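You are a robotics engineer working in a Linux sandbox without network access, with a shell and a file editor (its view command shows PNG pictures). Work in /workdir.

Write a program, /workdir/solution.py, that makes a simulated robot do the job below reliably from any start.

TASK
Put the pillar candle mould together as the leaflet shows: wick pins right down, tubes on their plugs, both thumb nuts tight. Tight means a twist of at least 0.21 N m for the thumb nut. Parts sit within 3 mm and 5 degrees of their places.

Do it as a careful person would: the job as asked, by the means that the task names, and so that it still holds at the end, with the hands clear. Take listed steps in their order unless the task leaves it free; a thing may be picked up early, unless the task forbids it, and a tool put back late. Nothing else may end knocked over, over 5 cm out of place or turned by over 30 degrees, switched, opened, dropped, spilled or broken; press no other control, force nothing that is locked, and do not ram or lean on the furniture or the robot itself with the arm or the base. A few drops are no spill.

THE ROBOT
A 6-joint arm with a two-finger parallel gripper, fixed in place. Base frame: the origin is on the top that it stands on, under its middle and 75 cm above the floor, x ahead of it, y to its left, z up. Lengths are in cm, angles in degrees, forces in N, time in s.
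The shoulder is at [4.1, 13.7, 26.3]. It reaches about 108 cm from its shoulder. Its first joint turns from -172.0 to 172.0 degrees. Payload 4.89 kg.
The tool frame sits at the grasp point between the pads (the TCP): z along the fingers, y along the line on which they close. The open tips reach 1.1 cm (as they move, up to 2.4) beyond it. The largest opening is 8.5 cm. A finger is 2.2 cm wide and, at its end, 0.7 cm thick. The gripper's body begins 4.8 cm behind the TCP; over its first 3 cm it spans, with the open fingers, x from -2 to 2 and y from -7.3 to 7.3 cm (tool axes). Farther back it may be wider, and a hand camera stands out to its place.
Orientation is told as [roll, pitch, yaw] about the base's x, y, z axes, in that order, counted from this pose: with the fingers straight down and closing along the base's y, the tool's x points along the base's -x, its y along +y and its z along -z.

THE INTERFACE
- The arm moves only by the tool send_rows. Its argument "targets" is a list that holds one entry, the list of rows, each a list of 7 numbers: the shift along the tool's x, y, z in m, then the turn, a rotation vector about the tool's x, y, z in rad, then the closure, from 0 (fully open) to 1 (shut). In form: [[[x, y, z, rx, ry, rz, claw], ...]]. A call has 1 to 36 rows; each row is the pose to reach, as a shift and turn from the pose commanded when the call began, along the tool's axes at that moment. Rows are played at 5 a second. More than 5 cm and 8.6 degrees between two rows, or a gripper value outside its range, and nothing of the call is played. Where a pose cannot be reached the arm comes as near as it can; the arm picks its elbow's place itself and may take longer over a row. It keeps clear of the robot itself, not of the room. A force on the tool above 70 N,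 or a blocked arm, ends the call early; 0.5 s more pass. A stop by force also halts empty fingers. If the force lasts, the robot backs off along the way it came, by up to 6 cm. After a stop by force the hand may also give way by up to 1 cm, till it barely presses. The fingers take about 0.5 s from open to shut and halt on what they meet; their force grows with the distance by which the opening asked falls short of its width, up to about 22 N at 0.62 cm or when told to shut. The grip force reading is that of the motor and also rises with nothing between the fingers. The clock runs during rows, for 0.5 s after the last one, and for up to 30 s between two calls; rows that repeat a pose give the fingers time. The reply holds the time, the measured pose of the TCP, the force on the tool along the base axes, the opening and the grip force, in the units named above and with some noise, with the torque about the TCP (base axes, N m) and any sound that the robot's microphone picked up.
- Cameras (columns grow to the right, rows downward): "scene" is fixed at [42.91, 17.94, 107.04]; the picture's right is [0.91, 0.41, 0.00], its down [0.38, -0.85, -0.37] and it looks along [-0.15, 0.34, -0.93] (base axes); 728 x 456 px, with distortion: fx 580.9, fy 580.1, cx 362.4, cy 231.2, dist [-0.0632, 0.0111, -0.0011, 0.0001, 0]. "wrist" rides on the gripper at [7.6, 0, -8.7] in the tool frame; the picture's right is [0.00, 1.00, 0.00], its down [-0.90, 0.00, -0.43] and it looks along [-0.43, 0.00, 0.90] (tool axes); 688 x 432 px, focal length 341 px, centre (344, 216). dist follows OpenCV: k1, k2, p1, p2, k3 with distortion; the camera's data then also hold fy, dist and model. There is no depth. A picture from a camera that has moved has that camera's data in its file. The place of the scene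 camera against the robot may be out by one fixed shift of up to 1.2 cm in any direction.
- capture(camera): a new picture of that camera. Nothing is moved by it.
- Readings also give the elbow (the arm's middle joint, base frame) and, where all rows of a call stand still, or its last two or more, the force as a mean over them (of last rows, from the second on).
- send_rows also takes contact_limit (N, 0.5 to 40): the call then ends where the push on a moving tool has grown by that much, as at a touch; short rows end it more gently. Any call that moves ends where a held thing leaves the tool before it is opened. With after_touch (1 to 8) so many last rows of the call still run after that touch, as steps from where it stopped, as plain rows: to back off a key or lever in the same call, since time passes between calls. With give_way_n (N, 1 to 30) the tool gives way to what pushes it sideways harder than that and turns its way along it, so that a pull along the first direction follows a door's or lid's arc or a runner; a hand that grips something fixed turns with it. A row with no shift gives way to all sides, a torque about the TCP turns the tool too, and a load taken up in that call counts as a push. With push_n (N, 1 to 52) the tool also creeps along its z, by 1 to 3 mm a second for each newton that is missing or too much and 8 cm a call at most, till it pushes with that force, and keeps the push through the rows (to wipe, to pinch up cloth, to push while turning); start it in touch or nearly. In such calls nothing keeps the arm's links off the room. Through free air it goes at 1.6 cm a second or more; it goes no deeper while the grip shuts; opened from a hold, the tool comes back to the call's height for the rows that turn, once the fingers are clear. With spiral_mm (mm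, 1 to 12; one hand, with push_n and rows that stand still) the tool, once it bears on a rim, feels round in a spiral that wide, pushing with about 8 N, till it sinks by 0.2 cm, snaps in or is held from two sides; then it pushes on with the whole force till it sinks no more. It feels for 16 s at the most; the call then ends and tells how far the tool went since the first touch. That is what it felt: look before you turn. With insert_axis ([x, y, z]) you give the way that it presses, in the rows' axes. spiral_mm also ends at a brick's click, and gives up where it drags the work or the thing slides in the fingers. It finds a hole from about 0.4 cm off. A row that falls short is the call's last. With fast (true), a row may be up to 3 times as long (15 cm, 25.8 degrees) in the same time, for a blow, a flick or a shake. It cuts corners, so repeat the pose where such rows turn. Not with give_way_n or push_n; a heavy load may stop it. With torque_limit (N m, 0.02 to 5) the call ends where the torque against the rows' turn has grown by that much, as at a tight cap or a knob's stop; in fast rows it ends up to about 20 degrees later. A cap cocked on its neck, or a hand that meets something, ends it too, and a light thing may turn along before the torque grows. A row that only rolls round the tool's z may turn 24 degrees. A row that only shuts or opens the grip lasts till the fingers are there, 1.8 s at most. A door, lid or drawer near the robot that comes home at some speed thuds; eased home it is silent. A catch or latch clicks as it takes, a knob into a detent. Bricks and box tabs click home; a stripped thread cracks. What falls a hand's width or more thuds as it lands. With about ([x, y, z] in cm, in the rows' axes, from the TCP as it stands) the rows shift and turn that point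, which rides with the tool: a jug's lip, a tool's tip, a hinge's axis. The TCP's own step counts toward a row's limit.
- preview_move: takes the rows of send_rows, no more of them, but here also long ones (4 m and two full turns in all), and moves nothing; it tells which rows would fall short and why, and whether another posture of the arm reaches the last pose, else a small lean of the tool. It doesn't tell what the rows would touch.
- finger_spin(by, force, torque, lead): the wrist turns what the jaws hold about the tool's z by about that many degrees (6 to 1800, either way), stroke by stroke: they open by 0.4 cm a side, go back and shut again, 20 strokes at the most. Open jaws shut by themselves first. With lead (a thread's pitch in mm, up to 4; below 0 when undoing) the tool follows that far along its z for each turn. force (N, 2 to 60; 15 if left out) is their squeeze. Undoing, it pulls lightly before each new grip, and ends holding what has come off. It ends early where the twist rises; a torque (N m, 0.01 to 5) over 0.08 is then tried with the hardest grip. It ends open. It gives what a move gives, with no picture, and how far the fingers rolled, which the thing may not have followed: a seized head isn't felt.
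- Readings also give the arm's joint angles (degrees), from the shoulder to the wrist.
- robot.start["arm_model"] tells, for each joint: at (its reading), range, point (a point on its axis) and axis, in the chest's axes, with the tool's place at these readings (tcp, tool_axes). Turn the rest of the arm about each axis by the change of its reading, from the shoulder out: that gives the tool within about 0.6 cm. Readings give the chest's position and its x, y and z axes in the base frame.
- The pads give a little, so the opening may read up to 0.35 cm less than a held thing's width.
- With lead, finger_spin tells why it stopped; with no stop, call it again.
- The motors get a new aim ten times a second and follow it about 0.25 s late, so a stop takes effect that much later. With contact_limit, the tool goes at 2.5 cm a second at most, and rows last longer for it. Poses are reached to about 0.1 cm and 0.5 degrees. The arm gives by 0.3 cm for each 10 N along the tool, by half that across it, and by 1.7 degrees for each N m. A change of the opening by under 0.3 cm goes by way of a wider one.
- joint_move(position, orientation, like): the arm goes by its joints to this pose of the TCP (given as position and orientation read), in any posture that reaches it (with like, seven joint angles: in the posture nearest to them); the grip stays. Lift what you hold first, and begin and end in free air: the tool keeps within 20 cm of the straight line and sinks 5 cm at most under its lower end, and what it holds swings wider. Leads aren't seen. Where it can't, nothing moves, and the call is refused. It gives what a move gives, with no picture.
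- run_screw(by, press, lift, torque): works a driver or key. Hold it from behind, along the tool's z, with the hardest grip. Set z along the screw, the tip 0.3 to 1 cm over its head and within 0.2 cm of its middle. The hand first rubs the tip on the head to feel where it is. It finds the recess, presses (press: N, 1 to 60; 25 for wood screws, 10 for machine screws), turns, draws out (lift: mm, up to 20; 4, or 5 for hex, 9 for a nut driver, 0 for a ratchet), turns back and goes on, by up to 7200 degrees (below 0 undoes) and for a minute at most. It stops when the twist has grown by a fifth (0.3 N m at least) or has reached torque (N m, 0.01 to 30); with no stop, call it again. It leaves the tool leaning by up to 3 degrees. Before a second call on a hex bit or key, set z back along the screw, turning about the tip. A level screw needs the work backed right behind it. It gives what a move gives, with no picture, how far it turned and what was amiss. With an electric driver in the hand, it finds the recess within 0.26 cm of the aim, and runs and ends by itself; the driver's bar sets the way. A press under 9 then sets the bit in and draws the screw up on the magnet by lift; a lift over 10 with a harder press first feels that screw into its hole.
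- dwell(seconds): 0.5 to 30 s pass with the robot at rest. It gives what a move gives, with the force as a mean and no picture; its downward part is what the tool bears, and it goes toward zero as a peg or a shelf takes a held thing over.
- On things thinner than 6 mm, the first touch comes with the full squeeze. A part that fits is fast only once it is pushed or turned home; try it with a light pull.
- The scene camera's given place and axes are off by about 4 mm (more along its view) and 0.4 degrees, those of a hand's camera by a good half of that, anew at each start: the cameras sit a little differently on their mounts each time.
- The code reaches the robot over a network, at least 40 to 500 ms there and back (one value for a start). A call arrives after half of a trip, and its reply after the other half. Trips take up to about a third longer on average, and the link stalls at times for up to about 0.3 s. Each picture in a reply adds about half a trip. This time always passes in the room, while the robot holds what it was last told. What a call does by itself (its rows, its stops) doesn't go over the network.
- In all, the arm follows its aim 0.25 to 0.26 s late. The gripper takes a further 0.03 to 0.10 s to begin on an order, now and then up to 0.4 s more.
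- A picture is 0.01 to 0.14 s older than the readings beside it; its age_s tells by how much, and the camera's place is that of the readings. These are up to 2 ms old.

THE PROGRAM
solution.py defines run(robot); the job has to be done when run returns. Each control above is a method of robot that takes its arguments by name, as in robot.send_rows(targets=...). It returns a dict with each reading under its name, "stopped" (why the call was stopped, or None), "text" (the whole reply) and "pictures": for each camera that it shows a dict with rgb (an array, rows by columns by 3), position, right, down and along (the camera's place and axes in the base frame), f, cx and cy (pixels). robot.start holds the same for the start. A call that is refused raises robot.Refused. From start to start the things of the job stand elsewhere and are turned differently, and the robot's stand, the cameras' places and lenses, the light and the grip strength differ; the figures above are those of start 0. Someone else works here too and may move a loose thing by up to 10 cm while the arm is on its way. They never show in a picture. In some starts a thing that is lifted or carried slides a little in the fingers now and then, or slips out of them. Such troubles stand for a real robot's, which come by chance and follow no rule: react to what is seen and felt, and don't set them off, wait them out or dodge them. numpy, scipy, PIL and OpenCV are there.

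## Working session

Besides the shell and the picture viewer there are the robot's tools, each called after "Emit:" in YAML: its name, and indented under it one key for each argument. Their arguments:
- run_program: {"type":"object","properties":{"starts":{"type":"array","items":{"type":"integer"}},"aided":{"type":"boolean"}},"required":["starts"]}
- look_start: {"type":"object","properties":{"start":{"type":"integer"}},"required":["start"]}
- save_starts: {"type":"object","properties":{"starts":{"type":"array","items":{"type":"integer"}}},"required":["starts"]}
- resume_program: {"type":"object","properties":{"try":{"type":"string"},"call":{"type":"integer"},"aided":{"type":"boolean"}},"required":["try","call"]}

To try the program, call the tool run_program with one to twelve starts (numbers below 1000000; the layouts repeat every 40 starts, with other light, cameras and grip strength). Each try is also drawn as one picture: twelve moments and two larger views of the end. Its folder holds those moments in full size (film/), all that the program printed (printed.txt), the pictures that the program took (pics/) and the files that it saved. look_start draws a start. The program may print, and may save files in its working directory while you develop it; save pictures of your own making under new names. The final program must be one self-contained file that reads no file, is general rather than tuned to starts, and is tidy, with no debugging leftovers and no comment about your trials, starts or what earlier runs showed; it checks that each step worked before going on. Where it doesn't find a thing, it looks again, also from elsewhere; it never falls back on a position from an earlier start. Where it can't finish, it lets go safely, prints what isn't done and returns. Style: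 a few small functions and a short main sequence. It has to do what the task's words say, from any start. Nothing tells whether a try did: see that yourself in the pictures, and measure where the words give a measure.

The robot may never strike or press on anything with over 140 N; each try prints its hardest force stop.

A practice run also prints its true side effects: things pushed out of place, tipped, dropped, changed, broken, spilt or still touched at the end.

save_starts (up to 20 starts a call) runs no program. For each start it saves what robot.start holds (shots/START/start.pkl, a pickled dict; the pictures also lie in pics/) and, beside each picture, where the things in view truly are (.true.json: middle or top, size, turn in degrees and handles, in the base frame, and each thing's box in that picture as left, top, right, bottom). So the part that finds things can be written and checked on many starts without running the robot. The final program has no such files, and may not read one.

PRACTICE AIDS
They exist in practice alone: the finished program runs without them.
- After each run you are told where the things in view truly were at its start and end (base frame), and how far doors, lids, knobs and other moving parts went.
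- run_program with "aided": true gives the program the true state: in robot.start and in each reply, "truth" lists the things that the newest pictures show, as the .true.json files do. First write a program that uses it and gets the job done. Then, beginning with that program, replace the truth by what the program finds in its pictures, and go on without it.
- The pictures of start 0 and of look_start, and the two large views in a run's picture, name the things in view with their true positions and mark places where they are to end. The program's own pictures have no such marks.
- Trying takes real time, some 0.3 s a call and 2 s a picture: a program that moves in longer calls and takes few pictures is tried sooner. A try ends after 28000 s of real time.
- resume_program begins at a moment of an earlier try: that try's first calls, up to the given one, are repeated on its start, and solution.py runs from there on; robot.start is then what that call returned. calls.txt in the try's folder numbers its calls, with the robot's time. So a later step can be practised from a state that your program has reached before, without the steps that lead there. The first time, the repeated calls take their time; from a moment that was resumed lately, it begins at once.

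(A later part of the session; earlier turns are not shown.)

```bash
cd /workdir && cat mk.sh && wc -l src/* && cat src/a_head.py src/b_arm.py
```

```text
#!/bin/bash
# usage: mk.sh [final | extra.py]
cd /workdir
cat src/[a-e]_*.py > solution.py
[ "$1" = final ] || cat src/z_debug.py $1 >> solution.py
python -c "import ast;ast.parse(open('solution.py').read())"
  143 src/a_head.py
  144 src/b_arm.py
  381 src/c_vision.py
  212 src/d_bench.py
  324 src/e_job.py
   82 src/z_debug.py
 1286 total
"""Put the pillar candle mould together: pad, wick pins, tubes, pouring plate, thumb nuts.

Lengths are in cm and angles in degrees. Poses are 4 x 4 matrices. A part's own frame lies in
the middle of its underside, with z up and x along its length.
"""
from contextlib import suppress
from heapq import heappop, heappush
from itertools import product

import cv2
import numpy as np
from numpy.linalg import inv, norm
from scipy import ndimage
from scipy.spatial.transform import Rotation

# The kit: length, width and height of each thing, and the height at which each part sits.
SIZE = {"base": (25.0, 9.0, 2.2), "block": (15.0, 4.0, 2.6), "pad": (23.2, 5.4, 0.6),
        "plate": (24.0, 5.4, 0.5), "pin": (0.4, 0.4, 11.0), "tube": (4.1, 4.1, 7.5),
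        "nut": (3.0, 3.0, 1.7), "stud": (0.8, 0.8, 12.4)}
SEAT = {"pad": 2.2, "pin": 0.6, "tube": 2.8, "plate": 10.3, "nut": 11.55}
FLAT, ROUND = ("pad", "plate"), ("tube", "nut")
PLUGS, STUDS, SLOTS = (-6.2, 0.0, 6.2), (-10.25, 10.25), (-5.0, 0.0, 5.0)
PLUG_TOP, STUD_TOP, RIM_TOP, SLOT_FLOOR, PITCH = 3.5, 12.4, 1.3, 0.6, 0.125

# The job. For each part: how deep the fingers take it, the height at which it begins to enter,
# its play there, how hard it is pushed, and how far short of its seat it may be let go.
STEPS = ([("pad", 0.0)] + [("pin", x) for x in PLUGS] + [("tube", x) for x in PLUGS]
         + [("plate", 0.0)] + [("nut", x) for x in STUDS])
BITE = {"pad": 1.2, "pin": 4.6, "tube": 3.8, "plate": 1.1, "nut": 1.4}
HOLD = {"pad": 0.3, "pin": 8.2, "tube": 5.5, "plate": 0.25, "nut": 1.1}
MOUTH = {"pad": STUD_TOP, "pin": PLUG_TOP, "tube": PLUG_TOP, "plate": STUD_TOP, "nut": STUD_TOP}
PLAY = {"pad": 0.07, "pin": 0.25, "tube": 0.12, "plate": 0.07, "nut": 0.07}
PUSH = {"pad": 2.5, "pin": 4.0, "tube": 6.0, "plate": 2.5, "nut": 4.0}
SHORT = {"pad": 1.6, "pin": 0.9, "tube": 0.25, "plate": 0.25, "nut": 0.3}
PRESS_GAP = {"pad": 0.3, "pin": 0.0, "tube": 3.2, "plate": 4.6, "nut": 0.3}
TIGHT_NM, NUT_BITE, NUT_TRAVEL, NUT_SLACK = 0.3, 0.55, 0.75, 0.08
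JAW_PLAY, TIP_GAP, CRUISE, MOST_SLANT = 1.2, 0.12, 17.0, 56

# The robot: its first axis, its links, its mast and its mounting plate.
SHOULDER = np.array([6.0, 0.0, 26.3])
UPPER_ARM, FOREARM, SIDE_STEP, WRIST, HAND = 42.5, 39.2, 13.4, 10.0, 24.2
MAST = np.array([-8.5, -17.2])
MOUNT_MIDDLE, MOUNT_HALF, MOUNT_TOP = np.array([1.5, -5.0]), np.array([14.0, 18.0]), 10.0
FULL_GAP = 8.5


class Trouble(Exception):
    """A step did not work out."""


# ---------------------------------------------------------------- geometry

def pose(shift=(0, 0, 0), turn=(0, 0, 0)):
    T = np.eye(4)
    T[:3, :3] = cv2.Rodrigues(np.radians(np.array(turn, float)))[0]
    T[:3, 3] = shift
    return T


def flat(x, y, z=0.0, yaw=0.0):
    return pose((x, y, z), (0, 0, yaw))


def up(T, height):
    return pose((0, 0, height)) @ T


def carry_points(T, points):
    return np.asarray(points, float) @ T[:3, :3].T + T[:3, 3]


def turn_of(T):
    return Rotation.from_matrix(T[:3, :3]).as_rotvec(degrees=True)


def heading(vector):
    return np.degrees(np.arctan2(vector[1], vector[0]))


def direction(angle):
    return np.array([np.cos(np.radians(angle)), np.sin(np.radians(angle)), 0.0])


def apart(A, B):
    return norm(A[:3, 3] - B[:3, 3])


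def facing(T, way):
    """T, or T turned end for end, whichever has its x point this way."""
    return T @ flat(0, 0, 0, 180 * (T[:3, 0] @ way < 0))


def middle_of(kind, T):
    return carry_points(T, (0, 0, SIZE[kind][2] / 2))


def offset(kind, A, B):
    """How far apart the middles of two such things lie."""
    return norm(middle_of(kind, A) - middle_of(kind, B))


def box_corners(xs, ys, zs):
    return np.array(list(product(xs, ys, zs)), float)


def corners_of(kind):
    length, width, height = SIZE[kind]
    return box_corners((-length / 2, length / 2), (-width / 2, width / 2), (0, max(height, RIM_TOP)))


def tilt(T):
    return np.degrees(np.arccos(np.clip(T[2, 2], -1, 1)))


def overturn(kind):
    """The step that turns a part upside down in its place."""
    return pose((0, 0, SIZE[kind][2]), (180, 0, 0))


def fallen(T):
    return tilt(T) > 50


def best_option(options, rating, feasible):
    """Of these (drawback, option) pairs the feasible one with about the least drawback plus rating."""
    heap = sorted((drawback, index, False) for index, (drawback, _) in enumerate(options))
    rank = due = 0
    while heap:
        cost, index, rated = heappop(heap)
        option = options[index][1]
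        if not rated:
            heappush(heap, (cost + rating(option), index, True))
        elif (rank := rank + 1) > due:
            if feasible(option):
                return option
            due = int(1.12 * rank)
    raise Trouble("the place is out of reach")


DOWN = pose(turn=(0, 180, 0))
CAMERA = pose((7.56, 0, -8.63), (0, -25.5, 0)) @ pose(turn=(0, 0, 90))


# ---------------------------------------------------------------- the arm

def posture(T):
    """First joint, last joint, and the room (cm) left to the arm's limits at this tool pose."""
    centre = T[:3, 3] - HAND * T[:3, 2] - SHOULDER
    first = heading(centre) - np.degrees(np.arcsin(SIDE_STEP / max(norm(centre[:2]), SIDE_STEP)))
    ahead, left = direction(first), direction(first + 90)
    link = np.cross(T[:3, 2], left)
    bend, link = norm(link), link / max(norm(link), 1e-6)
    last = heading((T[:3, 1] @ np.cross(link, T[:3, 2]), T[:3, 1] @ link))
    out, high = (centre - WRIST * link) @ ahead, (centre - WRIST * link)[2]
    span = max(np.hypot(out, high), 1.0)
    spread = (UPPER_ARM ** 2 + span ** 2 - FOREARM ** 2) / (2 * UPPER_ARM * span)
    elbow = UPPER_ARM * np.sin(np.arctan2(out, high) - np.arccos(np.clip(spread, -1, 1)))
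    mast_out, mast_left = np.array([ahead[:2], left[:2]]) @ (MAST - SHOULDER[:2])
    to_mast = np.hypot(mast_out - elbow, mast_left - np.clip(mast_left, 0, SIDE_STEP))
    return first, last, min(out - 13.5, 80.5 - span, to_mast - 11.2, (170 - abs(last)) / 5, 20 * bend - 9)


def split_yaw(T):
    """The tool's yaw, counted the way the wrist has to wind, and its remaining lean."""
    first, last, _ = posture(T)
    return first - last, turn_of(flat(0, 0, 0, last - first) @ T @ DOWN)


def glide(A, B, step=4.0, swing=7.0):
    """Poses on the straight line from A to B; the wrist does not pass its stop."""
    (yaw_a, lean_a), (yaw_b, lean_b) = split_yaw(A), split_yaw(B)
    angle = abs(yaw_b - yaw_a) + norm(lean_b - lean_a)
    count = int(max(apart(A, B) / step, angle / swing)) + 1
    shares = np.arange(1, count + 1) / count
    if count > 2:
        shares = np.r_[(np.arange(count) + 0.5) / count, 1.0]
    return [flat(*(A + s * (B - A))[:3, 3], yaw_a + s * (yaw_b - yaw_a))
            @ pose(turn=lean_a + s * (lean_b - lean_a)) @ DOWN for s in shares]


def path_through(stations, **pace):
    return [T for A, B in zip(stations, stations[1:]) for T in glide(A, B, **pace)]


def raised(T, height):
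    """T lifted to this height, and moved towards the middle of the arm's reach if need be."""
    if T[2, 3] >= height:
        return T
    T = up(T, height - T[2, 3])
    outward, to_go = direction(heading(T[:3, 3] - SHOULDER)), 60 - norm((T[:3, 3] - SHOULDER)[:2])
    options = [pose(outward * shift) @ T for shift in np.linspace(0, to_go, int(abs(to_go)) + 1)]
    return next((option for option in options if posture(option)[2] >= 0), T)


def claw_for(gap):
    return float(1 - gap / FULL_GAP)


class Arm:
    """Moves the tool to poses in the base frame and keeps the latest readings."""

    def __init__(self, robot):
        self.robot = robot
        self.camera, self.claw, self.held, self.taken_from = CAMERA, 0.0, None, None
        self.read(robot.start)

    def read(self, reply):
        self.reply, self.gap = reply, reply["finger_gap"]
        turn = Rotation.from_euler("xyz", reply["orientation"], degrees=True)
        self.T = pose(reply["position"], turn.as_rotvec(degrees=True)) @ DOWN
        return reply

    def rows(self, poses):
        rows, before = [], np.zeros(3)
        for T in poses:
            step = inv(self.T) @ T
            turn = turn_of(step)
            if norm(turn - before) > 180:
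                turn *= 1 - 360 / norm(turn)
            before = turn
            rows.append([*(step[:3, 3] / 100).tolist(), *np.radians(turn).tolist(), self.claw])
        return rows

    def send(self, poses, **options):
        return self.read(self.robot.send_rows(targets=[self.rows(poses)], **options))

    def can_follow(self, stations):
        poses = path_through([self.T, *stations], step=60, swing=100)
        return "would fall short" not in self.robot.preview_move(targets=[self.rows(poses[:36])])

    def follow(self, *stations):
        """Go through free air by way of these poses."""
        poses = path_through([self.T, *stations])
        while poses:
            part, poses = poses[:34], poses[34:]
            reply = self.send(part + part[-1:] * 2)
            if reply["stopped"] or apart(self.T, part[-1]) > 1.5:
                raise Trouble(f"the arm did not get there ({reply['stopped'] or 'out of reach'})")

    def route(self, goal, height, start=None):
        """Stations to the goal, crossing at this height at least."""
        A, B = raised(self.T if start is None else start, height), raised(goal, height)
        middle = glide(A, B, step=apart(A, B) / 1.5 + 0.01, swing=720)[0]
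        outward = direction(heading(middle[:3, 3] - SHOULDER))
        options = [[A, pose(outward * bulge) @ middle, B, goal] for bulge in (0, 5, 10, 15, 20)]
        return max(options, key=lambda o: min(0, *(posture(T)[2] for T in path_through(o[:3]))))

    def travel(self, goal, height):
        self.follow(*self.route(goal, height))

    def feel(self, goal, limit=4.0):
        """Go slowly to the goal; False if the tool touched something on the way."""
        poses = glide(self.T, goal, step=max(0.5, apart(self.T, goal) / 30))
        reply = self.send(poses + poses[-1:], contact_limit=limit)
        return not reply["stopped"] and apart(self.T, goal) < 0.8

    def settle(self, goal, points=((0, 0, 0),), within=(0.05, 0.05, 0.15)):
        """Nudge the tool till these points of its frame are this near their places at the goal."""
        for slack in np.linspace(1, 2, 12):
            miss = carry_points(goal, points) - carry_points(self.T, points)
            askew = norm(turn_of(inv(self.T) @ goal))
            if norm(miss / within, axis=1).max() < slack and askew < 0.6:
                return
            twisted = askew > 0.4 or norm((miss - miss.mean(0)) / within, axis=1).max() > slack / 2
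            self.send([goal if twisted else pose(miss.mean(0)) @ self.T] * 2)

    def lower_to(self, goal, force):
        """Creep straight down, pressing with this force; returns how far above the goal the tool stops."""
        while True:
            before = (self.T - goal)[2, 3]
            count = int(np.clip((before + 0.1) / (0.03 * force) + 2, 3, 36))
            reply = self.send([self.T] * count, push_n=force, insert_axis=(-self.T[2, :3]).tolist())
            left = (self.T - goal)[2, 3]
            if before - left < 0.08 or reply["mean force"][2] > 0.7 * force or left < -1:
                return left

    def set_gap(self, gap):
        self.claw = claw_for(gap)
        self.send([self.T] * 4)

    def shut_on(self, width):
        """Close the fingers gently on a thing of this width, then squeeze."""
        claws = [*np.linspace(self.claw, claw_for(width), 4)[1:].tolist(), 1.0, 1.0]
        self.claw = 1.0
        self.read(self.robot.send_rows(targets=[[[0.0] * 6 + [claw] for claw in claws]]))
```

```bash
cd /workdir && cat src/c_vision.py
```

```text
# ---------------------------------------------------------------- pictures

def tip_reach(gap):
    """How far the fingertips reach beyond the TCP at this opening."""
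    return np.interp(gap, (0, 3.0, 4.1, 5.4, 6.5, 8.5), (2.41, 2.39, 2.24, 2.03, 1.76, 1.08))


def greenish(rgb):
    red, green, blue = np.moveaxis(np.asarray(rgb, float), -1, 0)
    return (green > red + 3) & (green > 60) & (1.88 * green > red + blue) & (blue > 0.75 * green) \
        & (blue < 1.1 * green)


class View:
    """A picture of the hand camera, balanced so that the bench top always has one colour."""

    BENCH = np.float32([115, 145, 138])

    def __init__(self, picture, tool, gap, camera, balance=None):
        rgb = np.asarray(picture["rgb"], np.float32)
        bench = rgb[::4, ::4][greenish(rgb[::4, ::4])]
        if len(bench) > 500:
            balance = self.BENCH / np.median(bench, axis=0)
        self.balance = balance
        self.rgb = rgb if balance is None else rgb * balance
        self.tool, self.camera = tool, camera
        self.focal, self.centre = picture["f"], np.array([picture["cx"], picture["cy"]]) - 0.5
        self.clear = self.beside_fingers(gap)

    def beside_fingers(self, gap):
        mask = np.zeros(self.rgb.shape[:2], np.uint8)
        mask[2:-2, 2:-2] = 1
        half, tip = gap / 2, tip_reach(gap)
        for side in (-1, 1):
            end = box_corners((-1.2, 1.25), (half - 0.08, half + 0.85), (tip + 0.1,))
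            root = box_corners((-1.2, 1.4), (half - 0.08, half + 1.7), (tip - 3.8,))
            links = box_corners((-1.0, 1.9), (half + 0.1, half + 5.0), (tip - 4.2, tip - 6.5))
            for corners in (np.vstack([end, root]), links):
                outline = self.pixels(carry_points(inv(self.camera), corners * (1, side, 1)))
                cv2.fillConvexPoly(mask, cv2.convexHull(outline.astype(np.int32)), 0)
        return mask

    def pixels(self, seen):
        return seen[..., :2] / np.maximum(seen[..., 2:], 0.1) * self.focal + self.centre

    def from_base(self):
        return inv(self.tool @ self.camera)

    def shows(self, pixels):
        limit = np.array(self.clear.shape[::-1]) - 1
        index = np.clip(np.round(pixels), 0, limit).astype(int)
        return self.clear[index[..., 1], index[..., 0]] > 0

    def sample(self, points):
        """Colours at a grid of base-frame points, and which of them are in sight."""
        pixels = self.pixels(carry_points(self.from_base(), points)).astype(np.float32)
        return cv2.remap(self.rgb, pixels, None, cv2.INTER_LINEAR), self.shows(pixels)

    def plan(self, height, cell):
        """The picture redrawn from above on a level plane: points, colours, in sight."""
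        eye = self.tool @ self.camera
        reach = min(1.25 * (eye[2, 3] - height), 50.0)
        middle = eye[:3, 3] + eye[:3, 2] * (eye[2, 3] - height)
        points = level_grid(middle, reach, cell, height)
        return (points, *self.sample(points))


def level_grid(middle, reach, cell, height):
    x, y = np.meshgrid(*(m + np.arange(-reach, reach, cell) for m in middle[:2]))
    return np.stack([x, y, np.full_like(x, height)], axis=-1)


def hues(rgb):
    """How much lighter, redder and bluer than the bench top a balanced picture is."""
    red, green, blue = np.moveaxis(np.log((rgb + 4) / (View.BENCH + 4)), -1, 0)
    return green, red - green, blue - green


def coloured(rgb, kind):
    """Where a balanced picture has the colour of this kind of thing."""
    light, red, blue = hues(rgb)
    if kind == "bench":
        return (abs(red) < 0.09) & (abs(blue) < 0.09) & (light > -0.8)
    if kind == "base":
        return (red > 0.13) & (red < 0.42) & (abs(blue) < 0.14) & (light > -0.5)
    if kind == "pad":
        return (red > 0.72) & (blue < 0.1)
    if kind == "plate":
        return (blue > 0.2) & (red < 0.05)
    if kind == "block":
        return (red > 0.3) & (red < 0.72) & (blue < -0.2)
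    return (light < -0.65) & (red > 0.08) & (red < 0.45) & (abs(blue) < 0.22)


# ---------------------------------------------------------------- outlines and their fit

def edge(start, end, weights):
    """Samples of a straight edge: point, tangent, and the colour mix that is higher on its left."""
    start, run = np.array(start, float), np.subtract(end, start)
    count = int(2.5 * norm(run)) + 1
    shares = (np.arange(count)[:, None] + 0.5) / count
    return np.c_[start + shares * run, np.tile([*run / norm(run), *weights], (count, 1))]


def ring(x, radius, z, weights, count=24):
    """Samples of a circle; the colour mix is higher inside it."""
    angle = np.arange(count) * 2 * np.pi / count
    cos, sin, zero = np.cos(angle), np.sin(angle), np.zeros(count)
    return np.c_[x + radius * cos, radius * sin, zero + z, -sin, cos, zero,
                 np.tile(weights, (count, 1))]


def slab(kind, eye, weights, near, far):
    """A block's outline, at one height on the sides that face the eye and another elsewhere."""
    corners = np.array([(-1, -1), (1, -1), (1, 1), (-1, 1), (-1, -1)]) * SIZE[kind][:2] / 2
    sides = []
    for start, end in zip(corners, corners[1:]):
        z = near if ((eye[:2] - start) @ (start + end) > 0) == (eye[2] > 0) else far
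        sides.append(edge((*start, z), (*end, z), weights))
    return np.vstack(sides)


def relief(kind, eye):
    """The edges that tell the upper side of pad or plate from the lower: plugs, or the rim's inside."""
    if kind == "pad":
        return np.vstack([ring(x, 1.75, 1.3, (1.5, 0, 0)) for x in PLUGS])
    return np.vstack([edge((-8 * side, 2.45 * side, 1.3), (8 * side, 2.45 * side, 1.3), (0, 0.5, 1))
                      for side in (-1, 1)])


def outline(kind, eye):
    """The edges that a thing shows to an eye at this place in its own frame."""
    above = eye[2] > 0
    face = SIZE[kind][2] * above
    if kind == "base":
        edges = [slab(kind, eye, (1.5, -0.75, 0), 2.16, 2.16)]
    elif kind == "block":
        edges = [slab(kind, eye, (1, 0, -1), 0.0, face)]
        edges += [ring(x, 0.3, face, (-1, 0, 0.3), 12) for x in SLOTS]
    elif kind == "pad":
        edges = [slab(kind, eye, (0.7, -1, 0), 0.0, 0.6)]
        edges += [ring(x, 0.48, face, (-1, 0.5, 0)) for x in STUDS]
        edges += [ring(x, 0.5 if above else 0.25, 1.3 * above, (-1.5, 0, 0), 12) for x in PLUGS]
    elif kind == "plate":
        edges = [border := slab(kind, eye, (0, -1, 0.8), 0.0, 0.5)]
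        border[(abs(border[:, 0]) < 8.55) & (border[:, 2] > 0), 2] = RIM_TOP
        edges += [ring(x, 0.48, face, (0.5, 0, -1)) for x in STUDS]
        edges += [ring(x, 1.34, face, (0.3, 0.4, -1)) for x in PLUGS]
    elif kind == "tube":
        edges = [ring(0, 2.05, face, (1.6, -0.8, 0), 36), ring(0, 1.8, face, (-1.4, 0.4, 0))]
    else:
        edges = [border := ring(0, 1.46, 1.7, (0, -0.5, 0), 36), ring(0, 0.43, face, (-0.5,) * 3)]
        border[(border[:, :2] @ eye[:2] > 1.46 ** 2) == above, 2] = 0.55
    return np.vstack(edges) * ([1] * 6 + [1 if above else -1] * 3)


def find_edges(view, to_camera, samples, reach):
    """For each sample its pixel, its normal, the offset of the edge along that, and if found."""
    pixels = view.pixels(carry_points(to_camera, samples[:, :3]))
    along = view.pixels(carry_points(to_camera, samples[:, :3] + 0.01 * samples[:, 3:6])) - pixels
    along /= norm(along, axis=1, keepdims=True) + 1e-9
    normal = along[:, ::-1] * (-1, 1)
    steps = np.arange(-reach - 1, reach + 1.01, 0.25)
    lines = pixels[:, None] + normal[:, None] * steps[:, None]
    colours = sum(cv2.remap(view.rgb, (lines + k * along[:, None]).astype(np.float32), None,
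                            cv2.INTER_CUBIC, borderMode=cv2.BORDER_REPLICATE) for k in (-1, 0, 1))
    level = np.einsum("nsc,nc->ns", colours / 3, samples[:, 6:])
    fall = (level[:, :-6] - level[:, 6:]) * view.shows(lines[:, 3:-3])
    best, row = np.argmax(fall[:, 1:-1], axis=1) + 1, np.arange(len(fall))
    before, peak, after = fall[row, best - 1], fall[row, best], fall[row, best + 1]
    found = (peak >= np.maximum(before, after)) & (peak > 7) & view.shows(pixels)
    nudge = 0.125 * (before - after) / np.minimum(before - 2 * peak + after, -1e-6)
    return pixels, normal, steps[best + 3] + nudge * found, found


def fit_edges(kind, views, to_camera, spread, reaches):
    """Unknowns, of about this spread, that lay the outline on the pictures; and how well (0..1)."""
    spread = np.array(spread, float)
    values, nudges = np.zeros(len(spread)), np.eye(len(spread)) * 1e-3
    for reach in reaches:
        slopes, offsets, in_sight, total = [], [], 0, 0
        for view in views:
            M = to_camera(values, view)
            samples = outline(kind, inv(M)[:3, 3])
            pixels, normal, offset, found = find_edges(view, M, samples, reach)
            moved = [view.pixels(carry_points(to_camera(values + n, view), samples[:, :3]))
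                     for n in nudges]
            slopes.append((((moved - pixels) * normal).sum(2).T * 1e3)[found])
            offsets.append(offset[found])
            in_sight, total = in_sight + view.shows(pixels).sum(), total + len(pixels)
        slopes, offsets, change = np.vstack(slopes), np.concatenate(offsets), 0 * values
        for scale in np.geomspace(1.5 * reach, max(0.6, reach / 3), 5):
            weighted = slopes.T * 4 / (1 + ((offsets - slopes @ change) / scale) ** 2) ** 2
            change = np.linalg.solve(weighted @ slopes + np.diag(spread ** -2),
                                     weighted @ offsets - values / spread ** 2)
        values = values + change
    return values, (abs(offsets - slopes @ change) < 1).sum() / max(in_sight, 0.4 * total)


def fit_pose(kind, views, guess, spread, reaches=(7, 4, 2.5, 2)):
    """The pose near the guess that suits the pictures best, and how well (0..1)."""
    def placed(values):
        return guess @ pose(values[:3], values[3:])
    values, match = fit_edges(kind, views, lambda v, view: view.from_base() @ placed(v),
                              np.maximum(spread, 1e-4), reaches)
    return placed(values), match


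def calibrate(views, base):
    """The camera's true place on the hand and the base's pose, from several views of the base."""
    def unpack(values):
        return CAMERA @ pose(values[:3], values[3:6]), base @ flat(*values[6:])

    def to_camera(values, view):
        camera, placed = unpack(values)
        return inv(view.tool @ camera) @ placed
    spread = (0.3, 0.3, 0.3, 0.4, 0.4, 0.2, 1, 1, 0.005, 2)
    values, match = fit_edges("base", views, to_camera, spread, (10, 6, 3, 2, 1.5))
    return (*unpack(values), match)


# ---------------------------------------------------------------- finding things

def oblong_guesses(view, kind):
    length, width, height = SIZE[kind]
    points, rgb, in_sight = view.plan(max(height, 1.4), 0.25)
    mask = ndimage.binary_closing(coloured(rgb, kind) & in_sight, iterations=2)
    labels, _ = ndimage.label(ndimage.binary_opening(ndimage.binary_fill_holes(mask), iterations=5))
    for label in np.flatnonzero(np.bincount(labels.ravel())[1:] / 16 > 0.5 * length * width) + 1:
        middle, sides, yaw = cv2.minAreaRect(points[labels == label][:, :2].astype(np.float32))
        hidden = length - max(sides)
        if -3.5 < hidden < 0.4 * length and -1.8 < min(sides) - width < 3.0:
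            for shift in (0, -hidden / 2, hidden / 2) if hidden > 0.5 else (0,):
                yield flat(*middle, 0.0, yaw + 90 * (sides[1] > sides[0])) @ flat(shift, 0)


def round_guesses(view, kind):
    cell = 0.15
    points, rgb, in_sight = view.plan(SIZE[kind][2], cell)
    radius = cell * np.hypot(*np.mgrid[-20:21, -20:21])
    if kind == "tube":
        level = np.clip((2 * rgb[..., 0] - rgb[..., 1] - 85) / 50, 0, 1)
        inside, around = abs(radius - 1.92) < 0.13, abs(abs(radius - 1.92) - 0.4) < 0.12
    else:
        level = coloured(rgb, kind)
        inside, around = radius < 1.4, abs(radius - 2.5) < 0.4
    score = cv2.filter2D((level * in_sight).astype(np.float32), -1,
                         inside / inside.sum() - around / around.sum())
    peaks = (score == ndimage.maximum_filter(score, 19)) & (score > (0.25 if kind == "tube" else 0.5))
    for x, y, _ in points[peaks][np.argsort(-score[peaks])][:8]:
        yield flat(x, y)


def steel_map(view, standing, height, cell):
    """Plans of the small steel-grey patches and of all else but bench (0..1), and their middle."""
    points, rgb, in_sight = view.plan(height, cell)
    light, red, blue = hues(cv2.blur(rgb, (3, 3)))
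    other = (~in_sight | (red > 0.33) | (blue < -0.075) | (light < -1.0)).astype(np.uint8)
    eye = (view.tool @ view.camera)[:3, 3]
    for kind, T in standing:
        rays = carry_points(T, corners_of(kind)) - eye
        shadow = (eye + rays * (height - eye[2]) / np.minimum(rays[:, 2:], -1) - points[0, 0]) / cell
        cv2.fillConvexPoly(other, cv2.convexHull(shadow[:, :2].round().astype(np.int32)), 1)
    labels, _ = ndimage.label(ndimage.binary_opening((red > 0.08) > other, iterations=3))
    other |= (labels > 0) & (np.bincount(labels.ravel())[labels] * cell ** 2 > 70)
    other = ndimage.binary_dilation(other, iterations=2)
    return np.dstack([np.clip(hues(rgb)[1] / 0.14, 0, 1) * ~other, other]), points.mean((0, 1))


def lying(view, kind, standing, cell=0.13):
    """Poses of the tubes or pins that lie on their side among these standing things, best first."""
    _, width, length = SIZE[kind]
    plans, middle = steel_map(view, standing, 0.7 * width, cell)
    size, aside, fits = plans.shape[1::-1], round((width / 2 + 0.35) / cell), []
    centre = (np.array(size) - 1) / 2
    for yaw in range(0, 180, 2):
        turned = cv2.warpAffine(plans, cv2.getRotationMatrix2D(centre, yaw, 1), size)
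        bar = cv2.blur(turned[..., 0], (round(length / cell), round(width / cell)))
        strip = cv2.blur(turned @ np.float32([1, 0.7 if kind == "pin" else 0.2]), (round(length / cell), 3))
        _, match, _, spot = cv2.minMaxLoc(bar - np.maximum(*(np.roll(strip, n, 0) for n in (aside, -aside))))
        x, y = (spot - centre) * cell
        if match > 0.55:
            fits.append((flat(*middle[:2], width / 2, yaw) @ pose((x + length / 2, y, 0), (0, -90, 0)), match))
    return distinct(kind, fits)


def distinct(kind, fits):
    """The poses of these fits, best first, without those that show one thing twice."""
    found = []
    for T, _ in sorted(fits, key=lambda fit: -fit[1]):
        if all(offset(kind, T, other) > max(0.6 * SIZE[kind][0], 0.45 * SIZE[kind][2]) for other in found):
            found.append(T)
    return found


def on_bench(view, kind, T):
    """Whether bare bench shows round the thing, as it does not round a drawing of it."""
    around = ring(0, 1.0, 0.0, (0, 0, 0), 36)[None, :, :3] * (np.array(SIZE[kind]) / 2 + 2.5)
    rgb, in_sight = view.sample(carry_points(T, around))
    return (coloured(rgb, "bench") & in_sight).sum() > 0.3 * max(in_sight.sum(), 12)


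def fit_resting(view, kind, guess, rough):
    """Fit a thing that rests on the bench; pad and plate may lie tilted on their rest."""
    if kind in FLAT:
        spread, reaches = np.array((1, 1, 1, 10, 4, 4)), (14, 9, 6, 4, 2.5, 2)
    else:
        spread, reaches = np.array((1, 1, 0, 0, 0, 4 * (kind not in ROUND))), (12, 7, 4, 2.5, 2)
    if rough and kind != "tube":
        return fit_pose(kind, [view], guess, spread, reaches)
    return fit_pose(kind, [view], guess, spread / 3, (3.5, 2.5, 2))


def shows_relief(view, kind, T):
    to_camera = view.from_base() @ T
    pixels, _, _, found = find_edges(view, to_camera, relief(kind, inv(to_camera)[:3, 3]), 2)
    return found.sum() / max(view.shows(pixels).sum(), 20)


def detect(view, kind, known=()):
    """Poses of the things of this kind that rest on the bench in this view, best first."""
    guesses = list((round_guesses if kind in ROUND else oblong_guesses)(view, kind))
    if kind in FLAT:
        guesses = [T @ pose((0, 0, 0.8 + abs(roll) / 30), (roll, 0, 0))
                   for T in guesses for roll in range(-30, 31, 15)]
        guesses += [T @ overturn(kind) for T in guesses]
    fits = [fit_resting(view, kind, T, False) for T in known if kind in FLAT or not fallen(T)]
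    fits += [fit_resting(view, kind, T, True) for T in guesses]
    fits = [(T, match) for T, match in fits if match > 0.6 and -1 < T[2, 3] < 5 and on_bench(view, kind, T)]
    if kind in FLAT:
        fits = [(T, match + (0.3 if fallen(T) else shows_relief(view, kind, T)) / 3) for T, match in fits]
    return distinct(kind, fits)


def pin_stands(view, pin, unseen):
    """Whether a pin stands in this slot of the block: it shows as a line across the wood."""
    hole = carry_points(pin, (0, 0, SIZE["block"][2] - SLOT_FLOOR))
    away = hole - (view.tool @ view.camera)[:3, 3]
    patch = box_corners(np.linspace(0.5, 1.7, 10), np.linspace(-0.7, 0.7, 15), [0]).reshape(10, 15, 3)
    rgb, in_sight = view.sample(carry_points(flat(*hole, heading(away)), patch))
    if not in_sight.all() or not 0.15 < norm(away[:2]) / -away[2] < 1.3:
        return unseen
    profile = rgb[..., 0].mean(0)
    return abs(profile[5:10] / np.median(profile[[0, 1, 2, -3, -2, -1]]) - 1).max() > 0.06


def pin_slide(view, held):
    """How far a held pin has slid down: between the pads it shows as a dark band."""
    along = np.arange(carry_points(inv(held), (0, 0, 1.9))[2], SIZE["pin"][2] + 1, 0.05)
    line = np.stack(np.broadcast_arrays(0.0, [[-0.05, 0, 0.05]], along[:, None]), axis=-1)
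    bright = view.sample(carry_points(view.tool @ held, line))[0].mean((1, 2)) > 60
    return SIZE["pin"][2] + 0.2 - along[np.argmax(bright)] if bright.any() else 0.0


def pose_in_hand(view, kind, held):
    """The pose of a held part in the tool frame; it may have slid down since it was last seen."""
    if tilt(DOWN @ held) > (45 if kind in FLAT else 30):
        return held
    if kind == "pin":
        slide = pin_slide(view, held)
        return held @ flat(0, 0, -slide * (abs(slide) > 0.8))
    spread = (0.05, 0.02, 0.2, 0, 0.1, 0) if kind in ROUND else (0.4, 0.08, 0.3, 1, 3, 1)
    reaches = (4, 2.5, 2) if kind in ROUND else (10, 6, 4, 2.5, 2)
    T, match = max((fit_pose(kind, [view], up(view.tool @ held, -slide), spread, reaches)
                    for slide in np.arange(0, BITE[kind], 0.25)), key=lambda fit: fit[1])
    return inv(view.tool) @ T if match > 0.35 else held


def bench_bearing(picture):
    """The direction from the robot in which the fixed camera sees the green bench top."""
    points = level_grid(SHOULDER, 90, 2.0, 0.0).reshape(-1, 3)
    seen = (points - picture["position"]) @ np.c_[picture["right"], picture["down"], picture["along"]]
    pixels = seen[:, :2] / np.maximum(seen[:, 2:], 1) * picture["f"] + (picture["cx"], picture["cy"])
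    rgb = cv2.blur(np.asarray(picture["rgb"]), (5, 5))
    inside = ((pixels >= 0) & (pixels < rgb.shape[1::-1])).all(1) & (seen[:, 2] > 1)
    inside &= norm((points - SHOULDER)[:, :2], axis=1) < 90
    columns, rows = pixels[inside].astype(int).T
    green = points[inside][greenish(rgb[rows, columns])]
    return heading(green.mean(0) - SHOULDER) if len(green) > 20 else None
```

```bash
cd /workdir && cat src/d_bench.py src/z_debug.py
```

```text
# ---------------------------------------------------------------- what is where

def hand_spheres(gap):
    """The hand as spheres (x, y, z, radius) in the tool frame."""
    half, tip = gap / 2, tip_reach(gap)
    finger = np.array([(x, half + 0.33, tip - 0.35, 0.37) for x in (-0.75, 0, 0.75)]
                      + [(x, half + 0.6, tip - 1.7, 0.7) for x in (-0.6, 0.6)]
                      + [(0, half + 1.2, tip - 4.5, 1.8), (0, 4.3 + gap / 10, -6.5, 2.1)])
    body = [(0, 0, -9, 4.2), (0, 0, -14, 4.2), (0, 0, -24, 6.5), (8.2, 0, -10, 2.4), (-4.5, 0, -12, 2.2)]
    return np.vstack([finger, finger * (1, -1, 1, 1), body])


def columns_of(kind, T):
    """A thing as upright columns (x, y, top, radius)."""
    length, width, height = SIZE[kind]
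    half = (length - width) / 2 + (length > width) * 0.15 * width
    levels = np.linspace(max(height, RIM_TOP), 0, int(height) + 2 if fallen(T) else 1)
    points = carry_points(T, box_corners(np.linspace(-half, half, int(half) + 1), [0], levels))
    return np.insert(points + (0, 0, width / 2 * np.sin(np.radians(tilt(T)))), 3, width / 2, axis=1)


def beside_mount(points):
    """How far points lie outside the robot's mounting plate, seen from above."""
    return (abs(points[..., :2] - MOUNT_MIDDLE) - MOUNT_HALF).max(-1)


class Bench:
    """The places of the mould, of the loose parts and of whatever else stands about."""

    SEARCH_SPOTS = ((-34, 5), (32, 0), (0, 5), (22, -20), (25, 20), (-10, -16), (-25, 16), (48, -8), (0, 0))

    def __init__(self, arm):
        self.arm, self.view, self.base = arm, None, None
        self.loose = {kind: [] for kind in ("pad", "plate", "block", "tube", "nut", "pin")}
        self.fitted, self.mislaid = [], set()
        self.cells = level_grid(SHOULDER, 120, 1.0, 0.0)
        self.green = np.zeros(self.cells.shape[:2], bool)
        self.low = norm((self.cells - SHOULDER)[..., :2], axis=-1) < 30

    def look(self):
        arm = self.arm
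        picture = arm.robot.capture(camera="wrist")["pictures"]["wrist"]
        self.view = View(picture, arm.T, arm.gap, arm.camera, self.view and self.view.balance)
        return self.view

    def note(self, view):
        """Take in what a view shows; returns the loose things found in it."""
        rgb, in_sight = view.sample(self.cells)
        self.green |= in_sight & coloured(rgb, "bench")
        self.low |= self.green | in_sight & coloured(rgb, "block")
        found = {}
        for kind, known in self.loose.items():
            poses = self.pins_in(view, found["block"]) if kind == "pin" else detect(view, kind, known)
            found[kind] = self.update(kind, poses)
        standing = [(kind, T) for kind, T in self.things() if not fallen(T)]
        for kind in self.mislaid & {"pin", "tube"}:
            found[kind] += self.update(kind, lying(view, kind, standing))
        return found

    def update(self, kind, poses):
        """Enter the poses at which loose things were seen in place of what was known of them."""
        if kind != "pad" or self.fitted:
            poses = [T for T in poses if not self.on_mould(middle_of(kind, T))]
        older = [T for T in self.loose[kind] if all(offset(kind, T, new) > 3 for new in poses)]
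        self.loose[kind] = (poses + older)[:1 if kind in (*FLAT, "block") else None]
        return poses

    def pins_in(self, view, blocks):
        known, slots = self.loose["pin"], [T @ flat(x, 0, SLOT_FLOOR) for T in blocks[:1] for x in SLOTS]
        self.loose["pin"] = [T for T in known if fallen(T) or not slots]
        return [T for T in slots if pin_stands(view, T, any(apart(T, pin) < 2 for pin in known))]

    def forget(self, kind, part):
        self.loose[kind] = [T for T in self.loose[kind] if T is not part]

    def on_mould(self, point):
        return (abs(carry_points(inv(self.base), point)[:2]) < np.divide(SIZE["base"][:2], 2)).all()

    def seat(self, kind, x):
        return self.base @ flat(x, 0, SEAT[kind])

    def things(self):
        return ([(kind, T) for kind, poses in self.loose.items() for T in poses] + [("base", self.base)]
                + [("stud", self.base @ flat(x, 0)) for x in STUDS]
                + [(kind, self.seat(kind, x)) for kind, x in self.fitted])

    def covered(self, margin):
        """The cells of the bench that lie under known things or this near them."""
        columns = np.vstack([columns_of(*thing) for thing in self.things()])
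        return np.any([norm(self.cells[..., :2] - c[:2], axis=-1) < c[3] + margin for c in columns], 0)

    def read_map(self, values, points):
        return ndimage.map_coordinates(values, (points - self.cells[0, 0]).T[1::-1], order=1)

    def clearance(self, skip=None, slope=0.5):
        """A function of tool pose and spheres: their distance from everything but one part.

        Large unknown things are taken to lean back by this slope, as the leaflet does."""
        labels, _ = ndimage.label(ndimage.binary_opening(~(self.low | self.covered(2.5)), np.ones((3, 3))))
        large = (labels > 0) & (np.bincount(labels.ravel())[labels] > 150)
        large = ndimage.binary_closing(large, iterations=2)
        room = ndimage.distance_transform_edt(~large) - ndimage.distance_transform_edt(large)
        points, rgb, in_sight = self.view.plan(1.2, 0.4)
        slats = points[in_sight & ndimage.binary_opening(coloured(rgb, "block"))]
        mount = self.cells[abs(beside_mount(self.cells) + 2.2) < 0.5] + (0, 0, MOUNT_TOP)
        small = self.cells[(labels > 0) & ~large] + (0, 0, 8)
        columns = np.vstack([columns_of(kind, T) for kind, T in self.things() if T is not skip]
                            + [np.insert(slats, 3, 0.2, axis=1), np.insert([*mount, *small], 3, 0.5, axis=1)])

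        def distance(T, spheres):
            centres = carry_points(T, spheres[:, :3])
            beside = norm(centres[:, None, :2] - columns[:, :2], axis=2) - columns[:, 3]
            above = centres[:, None, 2] - columns[:, 2]
            to_columns = np.where((beside > 0) & (above > 0), np.hypot(beside, above),
                                  np.maximum(beside, above)).min(1)
            to_large = (self.read_map(room, centres) + slope * centres[:, 2]) / np.hypot(1, slope)
            return np.min([to_columns, to_large, centres[:, 2] + 1], axis=0) - spheres[:, 3]
        return distance

    def awkwardness(self, gap, skip=None):
        """A function that rates a tool pose by the room round the hand, the reach and the turn to it."""
        clearance, spheres = self.clearance(skip), hand_spheres(gap)
        wanted, here = np.clip(spheres[:, 3] * 1.3, 0.4, 3.0), split_yaw(self.arm.T)[0]

        def rating(T):
            cramped = max(0, 1 - (clearance(T, spheres) / wanted).min())
            strained = max(0, 0.5 - min(posture(T)[2], posture(up(T, 5))[2]))
            return 8 * cramped ** 2 + 4 * strained + abs(split_yaw(T)[0] - here) / 120
        return rating

    def aim_at(self, target, distance, yaws=range(0, 360, 20), pitches=(15, 0, -15)):
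        """Point the camera at a target from a place that is clear and in easy reach."""
        arm, clearance = self.arm, self.clearance(slope=0.1)
        spheres, here = hand_spheres(FULL_GAP), split_yaw(arm.T)[0]
        back = DOWN @ pose(-carry_points(CAMERA, (0, 0, distance)))
        options = [((abs(roll) + abs(pitch - pitches[0])) / 15, flat(*target, yaw) @ pose(turn=(roll, pitch, 0)) @ back)
                   for yaw, pitch, roll in product(yaws, pitches, (0, -15, 15))]

        def rating(T):
            return (abs(split_yaw(T)[0] - here) / 90 + 2 * max(0, 2 - clearance(T, spheres).min())
                    + 20 * max(0, 0.5 - posture(T)[2]))
        arm.travel(best_option(options, rating, lambda T: arm.can_follow(arm.route(T, CRUISE))), CRUISE)

    def look_at(self, *aim):
        self.aim_at(*aim)
        return self.look()

    def find_base(self):
        arm = self.arm
        bearing = bench_bearing(arm.robot.start["pictures"]["scene"])
        bearing = heading(arm.T[:3, 3] - SHOULDER) if bearing is None else bearing
        for shift, twist in ((0, 0), (0, 70), (18, -40), (-18, 40), (0, -90), (36, 0), (-30, 0)):
            spot = SHOULDER + 46 * direction(bearing + shift)
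            arm.travel(raised(flat(*spot[:2], 0, bearing + twist) @ pose(turn=(0, 8, 0)) @ DOWN, 33), 27)
            for base in detect(self.look(), "base"):
                return facing(base, base[:3, 3] - SHOULDER)
        raise Trouble("the mould base was not found")

    def survey(self):
        """Find the base, calibrate the hand camera on it, and see what stands on either side."""
        self.base = self.find_base()
        views, middle = [self.view], self.seat("pad", 0)[:3, 3]
        self.note(self.view)
        for yaw, distance, pitch in ((-72, 36, 22), (-108, 23, 3), (72, 23, 3), (108, 36, 22)):
            with suppress(Trouble):
                views.append(self.look_at(middle, distance, [heading(self.base[:, 0]) + yaw], [pitch]))
        self.arm.camera, self.base, match = calibrate(views, self.base)
        if match < 0.6 or len(views) < 3:
            raise Trouble("the pictures of the mould base do not agree")
        for view in views:
            view.camera = self.arm.camera
            self.note(view)
        for spot in self.SEARCH_SPOTS[1::-1]:
            self.scan((self.base @ flat(*spot))[:3, 3], 40)

    def scan(self, spot, distance=34):
        """See what lies round this spot of the bench, if the camera can get there."""
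        with suppress(Trouble):
            self.note(self.look_at(spot * (1, 1, 0), distance))

    def find(self, kind):
        """The last known pose of such a part; if there is none, look round the bench for one."""
        for spot in self.SEARCH_SPOTS:
            if not self.loose[kind]:
                self.mislaid.add(kind)
                self.scan((self.base @ flat(*spot))[:3, 3])
        if not self.loose[kind]:
            raise Trouble(f"no {kind} was found")
        return min(self.loose[kind], key=lambda T: (fallen(T), apart(T, self.base)))

    def find_again(self, kind, guess):
        """The part's pose from a new picture, or None if it is no longer there."""
        for T in self.note(self.look())[kind]:
            if offset(kind, T, guess) < 2 and fallen(T) == fallen(guess):
                return T
        self.forget(kind, guess)
        return None

    def inspect(self, kind, x, sunk=0.0):
        """Look at the mould and follow its base; tells whether this part shows in its place."""
        yaws = heading(self.base[:, 0]) + np.array([-130, -50, 50, 130])
        view = self.look_at(self.seat("pad", x / 2)[:3, 3], 28, yaws, (15, 25))
        base, match = fit_pose("base", [view], self.base, (0.1, 0.1, 0, 0, 0, 0.5), (4, 2.5, 1.5))
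        self.base = base if match > 0.35 else self.base
        if kind == "pin":
            return False
        seat = up(self.seat(kind, x), -sunk)
        spread = (0.1, 0.1, 0.1, 0, 0, 0) if kind in ROUND else (0.1, 0.1, 0.2, 0.1, 1, 0.5)
        T, match = fit_pose(kind, [view], seat, spread, (4, 2.5, 2))
        return match > 0.45 and apart(T, seat) < 0.3 and tilt(T) < 2




# ======== development logging (not part of the final program)
import pickle, sys, traceback
np.set_printoptions(precision=2, suppress=True, linewidth=200)
_run = run
_LOG = []; _VIEWS = []
def _log(*a): _LOG.append(' '.join(str(x) for x in a))
def _p(T): return f"({T[0,3]:.2f} {T[1,3]:.2f} {T[2,3]:.2f} y{heading(T[:,0]):.1f} t{tilt(T):.1f})"
def _h(H): A = DOWN @ H; return f"{A[:3,3]}{turn_of(A)}"
_NAMES = {'red sealing pad': 'pad', 'blue pouring plate': 'plate', 'wick pin': 'pin', 'mould tube': 'tube', 'thumb nut': 'nut', 'mould base': 'base', 'pin block': 'block', 'plate rest': 'rest'}
_SKIP = ('t','position','orientation','wrist_force','ft_torque','finger_gap','finger_force','joint angles','elbow','chest position','chest axes',"joints allow a turn about the tool's z of")
class _Spy:
    def __init__(s, robot): s.r = robot; s.start = robot.start; s.Refused = robot.Refused; s.n = 0; s.seen = set(); s.truth = []; s.held = None
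    def __getattr__(s, name):
        def call(**kw):
            r = getattr(s.r, name)(**kw); s.n += 1
            f = sys._getframe(1); st = []
            while f and len(st) < 3:
                if f.f_code.co_name not in ('send', 'w', '<genexpr>', '<lambda>'): st.append(f.f_code.co_name)
                f = f.f_back
            ex = [l[:260] for l in r['text'].split('\n') if l.split(':')[0] not in _SKIP]
            ex = [e[:17] + ' TOUCH' if 'as much as was asked' in e else e.replace('mean force: ', 'mF') for e in ex]
            if 'position' in r:
                _log(f"  #{s.n}", '<'.join(st), r['t'], r['position'], r['orientation'], 'F', r['wrist_force'], 'Tq', r['ft_torque'], 'gap', r['finger_gap'], *ex)
            else: _log(f"  #{s.n}", '<'.join(st), *ex)
            for t in r.get('truth') or []:
                key = (t['name'], tuple(t['centre']), t.get('tilt'), t.get('yaw'))
                if key not in s.seen and t['name'] in _NAMES: s.seen = {k for k in s.seen if k[0] != key[0] or norm(np.subtract(k[1], key[1])) > 2.5} | {key}; _log('    TRUE', _NAMES[t['name']], t['centre'], 'y', t['yaw'], 't', t['tilt'], t['foot_top_z'])
            if r.get('truth'): s.truth = [dict(t, name=_NAMES[t['name']]) for t in r['truth'] if t['name'] in _NAMES]
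            if r.get('truth') and 'position' in r:
                if r['finger_force'] > 8 and r['finger_gap'] > 0.2:
                    T = pose(r["position"], Rotation.from_euler("xyz", r["orientation"], degrees=True).as_rotvec(degrees=True))
                    c = [(norm(np.array(t['centre']) - T[:3, 3] + (0, 0, 3)), i) for i, t in enumerate(s.truth) if t['name'] in BITE and abs(SIZE[t['name']][1] - r['finger_gap']) < 0.4]
                    if c and min(c)[0] < 8 and st[0] != 'spin':
                        t = s.truth[min(c)[1]]; h = carry_points(inv(T), t['centre'])
                        if s.held is not None and norm(h - s.held) > 0.17: _log(f"* SLID {t['name']} {h - s.held} t{t['tilt']} #{s.n} {st[0]}"); s.held = h
                        if s.held is None: s.held = h
                else: s.held = None
            return r
        return call
def _wrap(owner, name, fmt):
    f = owner[name] if isinstance(owner, dict) else getattr(owner, name)
    def w(*a, **k):
        try: r = f(*a, **k)
        except Trouble as e:
            if not getattr(e, 'told', 0): _log('!! TROUBLE in', name, e); e.told = 1
            raise
        m = fmt(r, *a, **k)
        if m: _log(m)
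        return r
    owner.__setitem__(name, w) if isinstance(owner, dict) else setattr(owner, name, w)
_G = globals()
def _look(v, b):
    _VIEWS.append(dict(n=b.arm.robot.n, tool=v.tool, gap=b.arm.gap, camera=v.camera, base=b.base, loose={k: list(x) for k, x in b.loose.items()}, fitted=list(b.fitted), bare=np.packbits(b.low), green=np.packbits(b.green), truth=b.arm.robot.truth, by=sys._getframe(2).f_code.co_name, loc={k: x for k, x in sys._getframe(2).f_locals.items() if k in ('kind', 'held', 'x')}))
_wrap(Bench, 'look', _look)
_MOVES = []
_send = Arm.send
def _send2(a, poses, **o):
    T0 = a.T; r = _send(a, poses, **o); _MOVES.append((a.robot.n, T0, poses[-1], a.T, o, r['stopped'])); return r
_send2.__code__ = _send2.__code__.replace(co_name='send'); Arm.send = _send2
_wrap(Bench, 'note', lambda r, b, v: '   saw ' + ' '.join(k + _p(T) for k in r for T in r[k]))
_wrap(_G, 'calibrate', lambda r, *a: f"* calib {(inv(CAMERA)@r[0])[:3,3]}{turn_of(inv(CAMERA)@r[0])} base{_p(r[1])} m{r[2]:.2f}")
_wrap(_G, 'choose_grasp', lambda r, b, k, part: f"   grasp {k} {_p(part)} held {_h(square_in_hand(k, inv(r[0])@part))} room {posture(r[0])[2]:.1f} clear {b.clearance(skip=part)(r[0],hand_spheres(SIZE[k][1]+JAW_PLAY)).min():.2f}")
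_wrap(_G, 'lay_down', lambda r, b, k: f"* laid {k} #{b.arm.robot.n}")
_wrap(_G, 'press_home', lambda r, b, k, *a: f"* pressed {r:.2f}")
_wrap(_G, 'insert', lambda *a: None)
_wrap(_G, 'locate', lambda *a: None)
_wrap(_G, 'pick', lambda r, b, k, *a: f"* picked {k} {_h(b.arm.held)} #{b.arm.robot.n}")
_wrap(_G, 'fit_pose', lambda r, k, vs, g, *a, **kw: sys._getframe(2).f_code.co_name == 'inspect' and f"   insp {k} {(inv(g)@r[0])[:3,3]}{turn_of(inv(g)@r[0])} m{r[1]:.2f}")
_wrap(Bench, 'inspect', lambda r, b, k, *x: f"* {'ok' if r else 'BAD'} {k} #{b.arm.robot.n}")
_wrap(_G, 'see_in_hand', lambda r, b, k, *a: f"{'*' if r > 0.3 else '  '} inhand {k} {_h(b.arm.held)} d{r:.2f} #{b.arm.robot.n}")
_wrap(Arm, 'lower_to', lambda r, *a: f"* left {r:.2f}")
_wrap(_G, 'spin', lambda r, b, *x: f"* s{b.arm.reply['fingers rolled']:.0f}{'T' if r[1] else b.arm.reply['stopped'] or ''}")
def run(robot):
    spy = _Spy(robot)
    try: _G.get('_dev', _run)(spy)
    except Trouble as e: _log('!! ENDED', e)
    except Exception: _log('!! CRASH', traceback.format_exc()[-900:])
    open('log.txt', 'w').write('\n'.join(_LOG) + '\n'); pickle.dump(_VIEWS, open('views.pkl', 'wb')); pickle.dump(_MOVES, open('moves.pkl', 'wb'))
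    for l in _LOG:
        if l.startswith('!!'): print(l[-400:])
```

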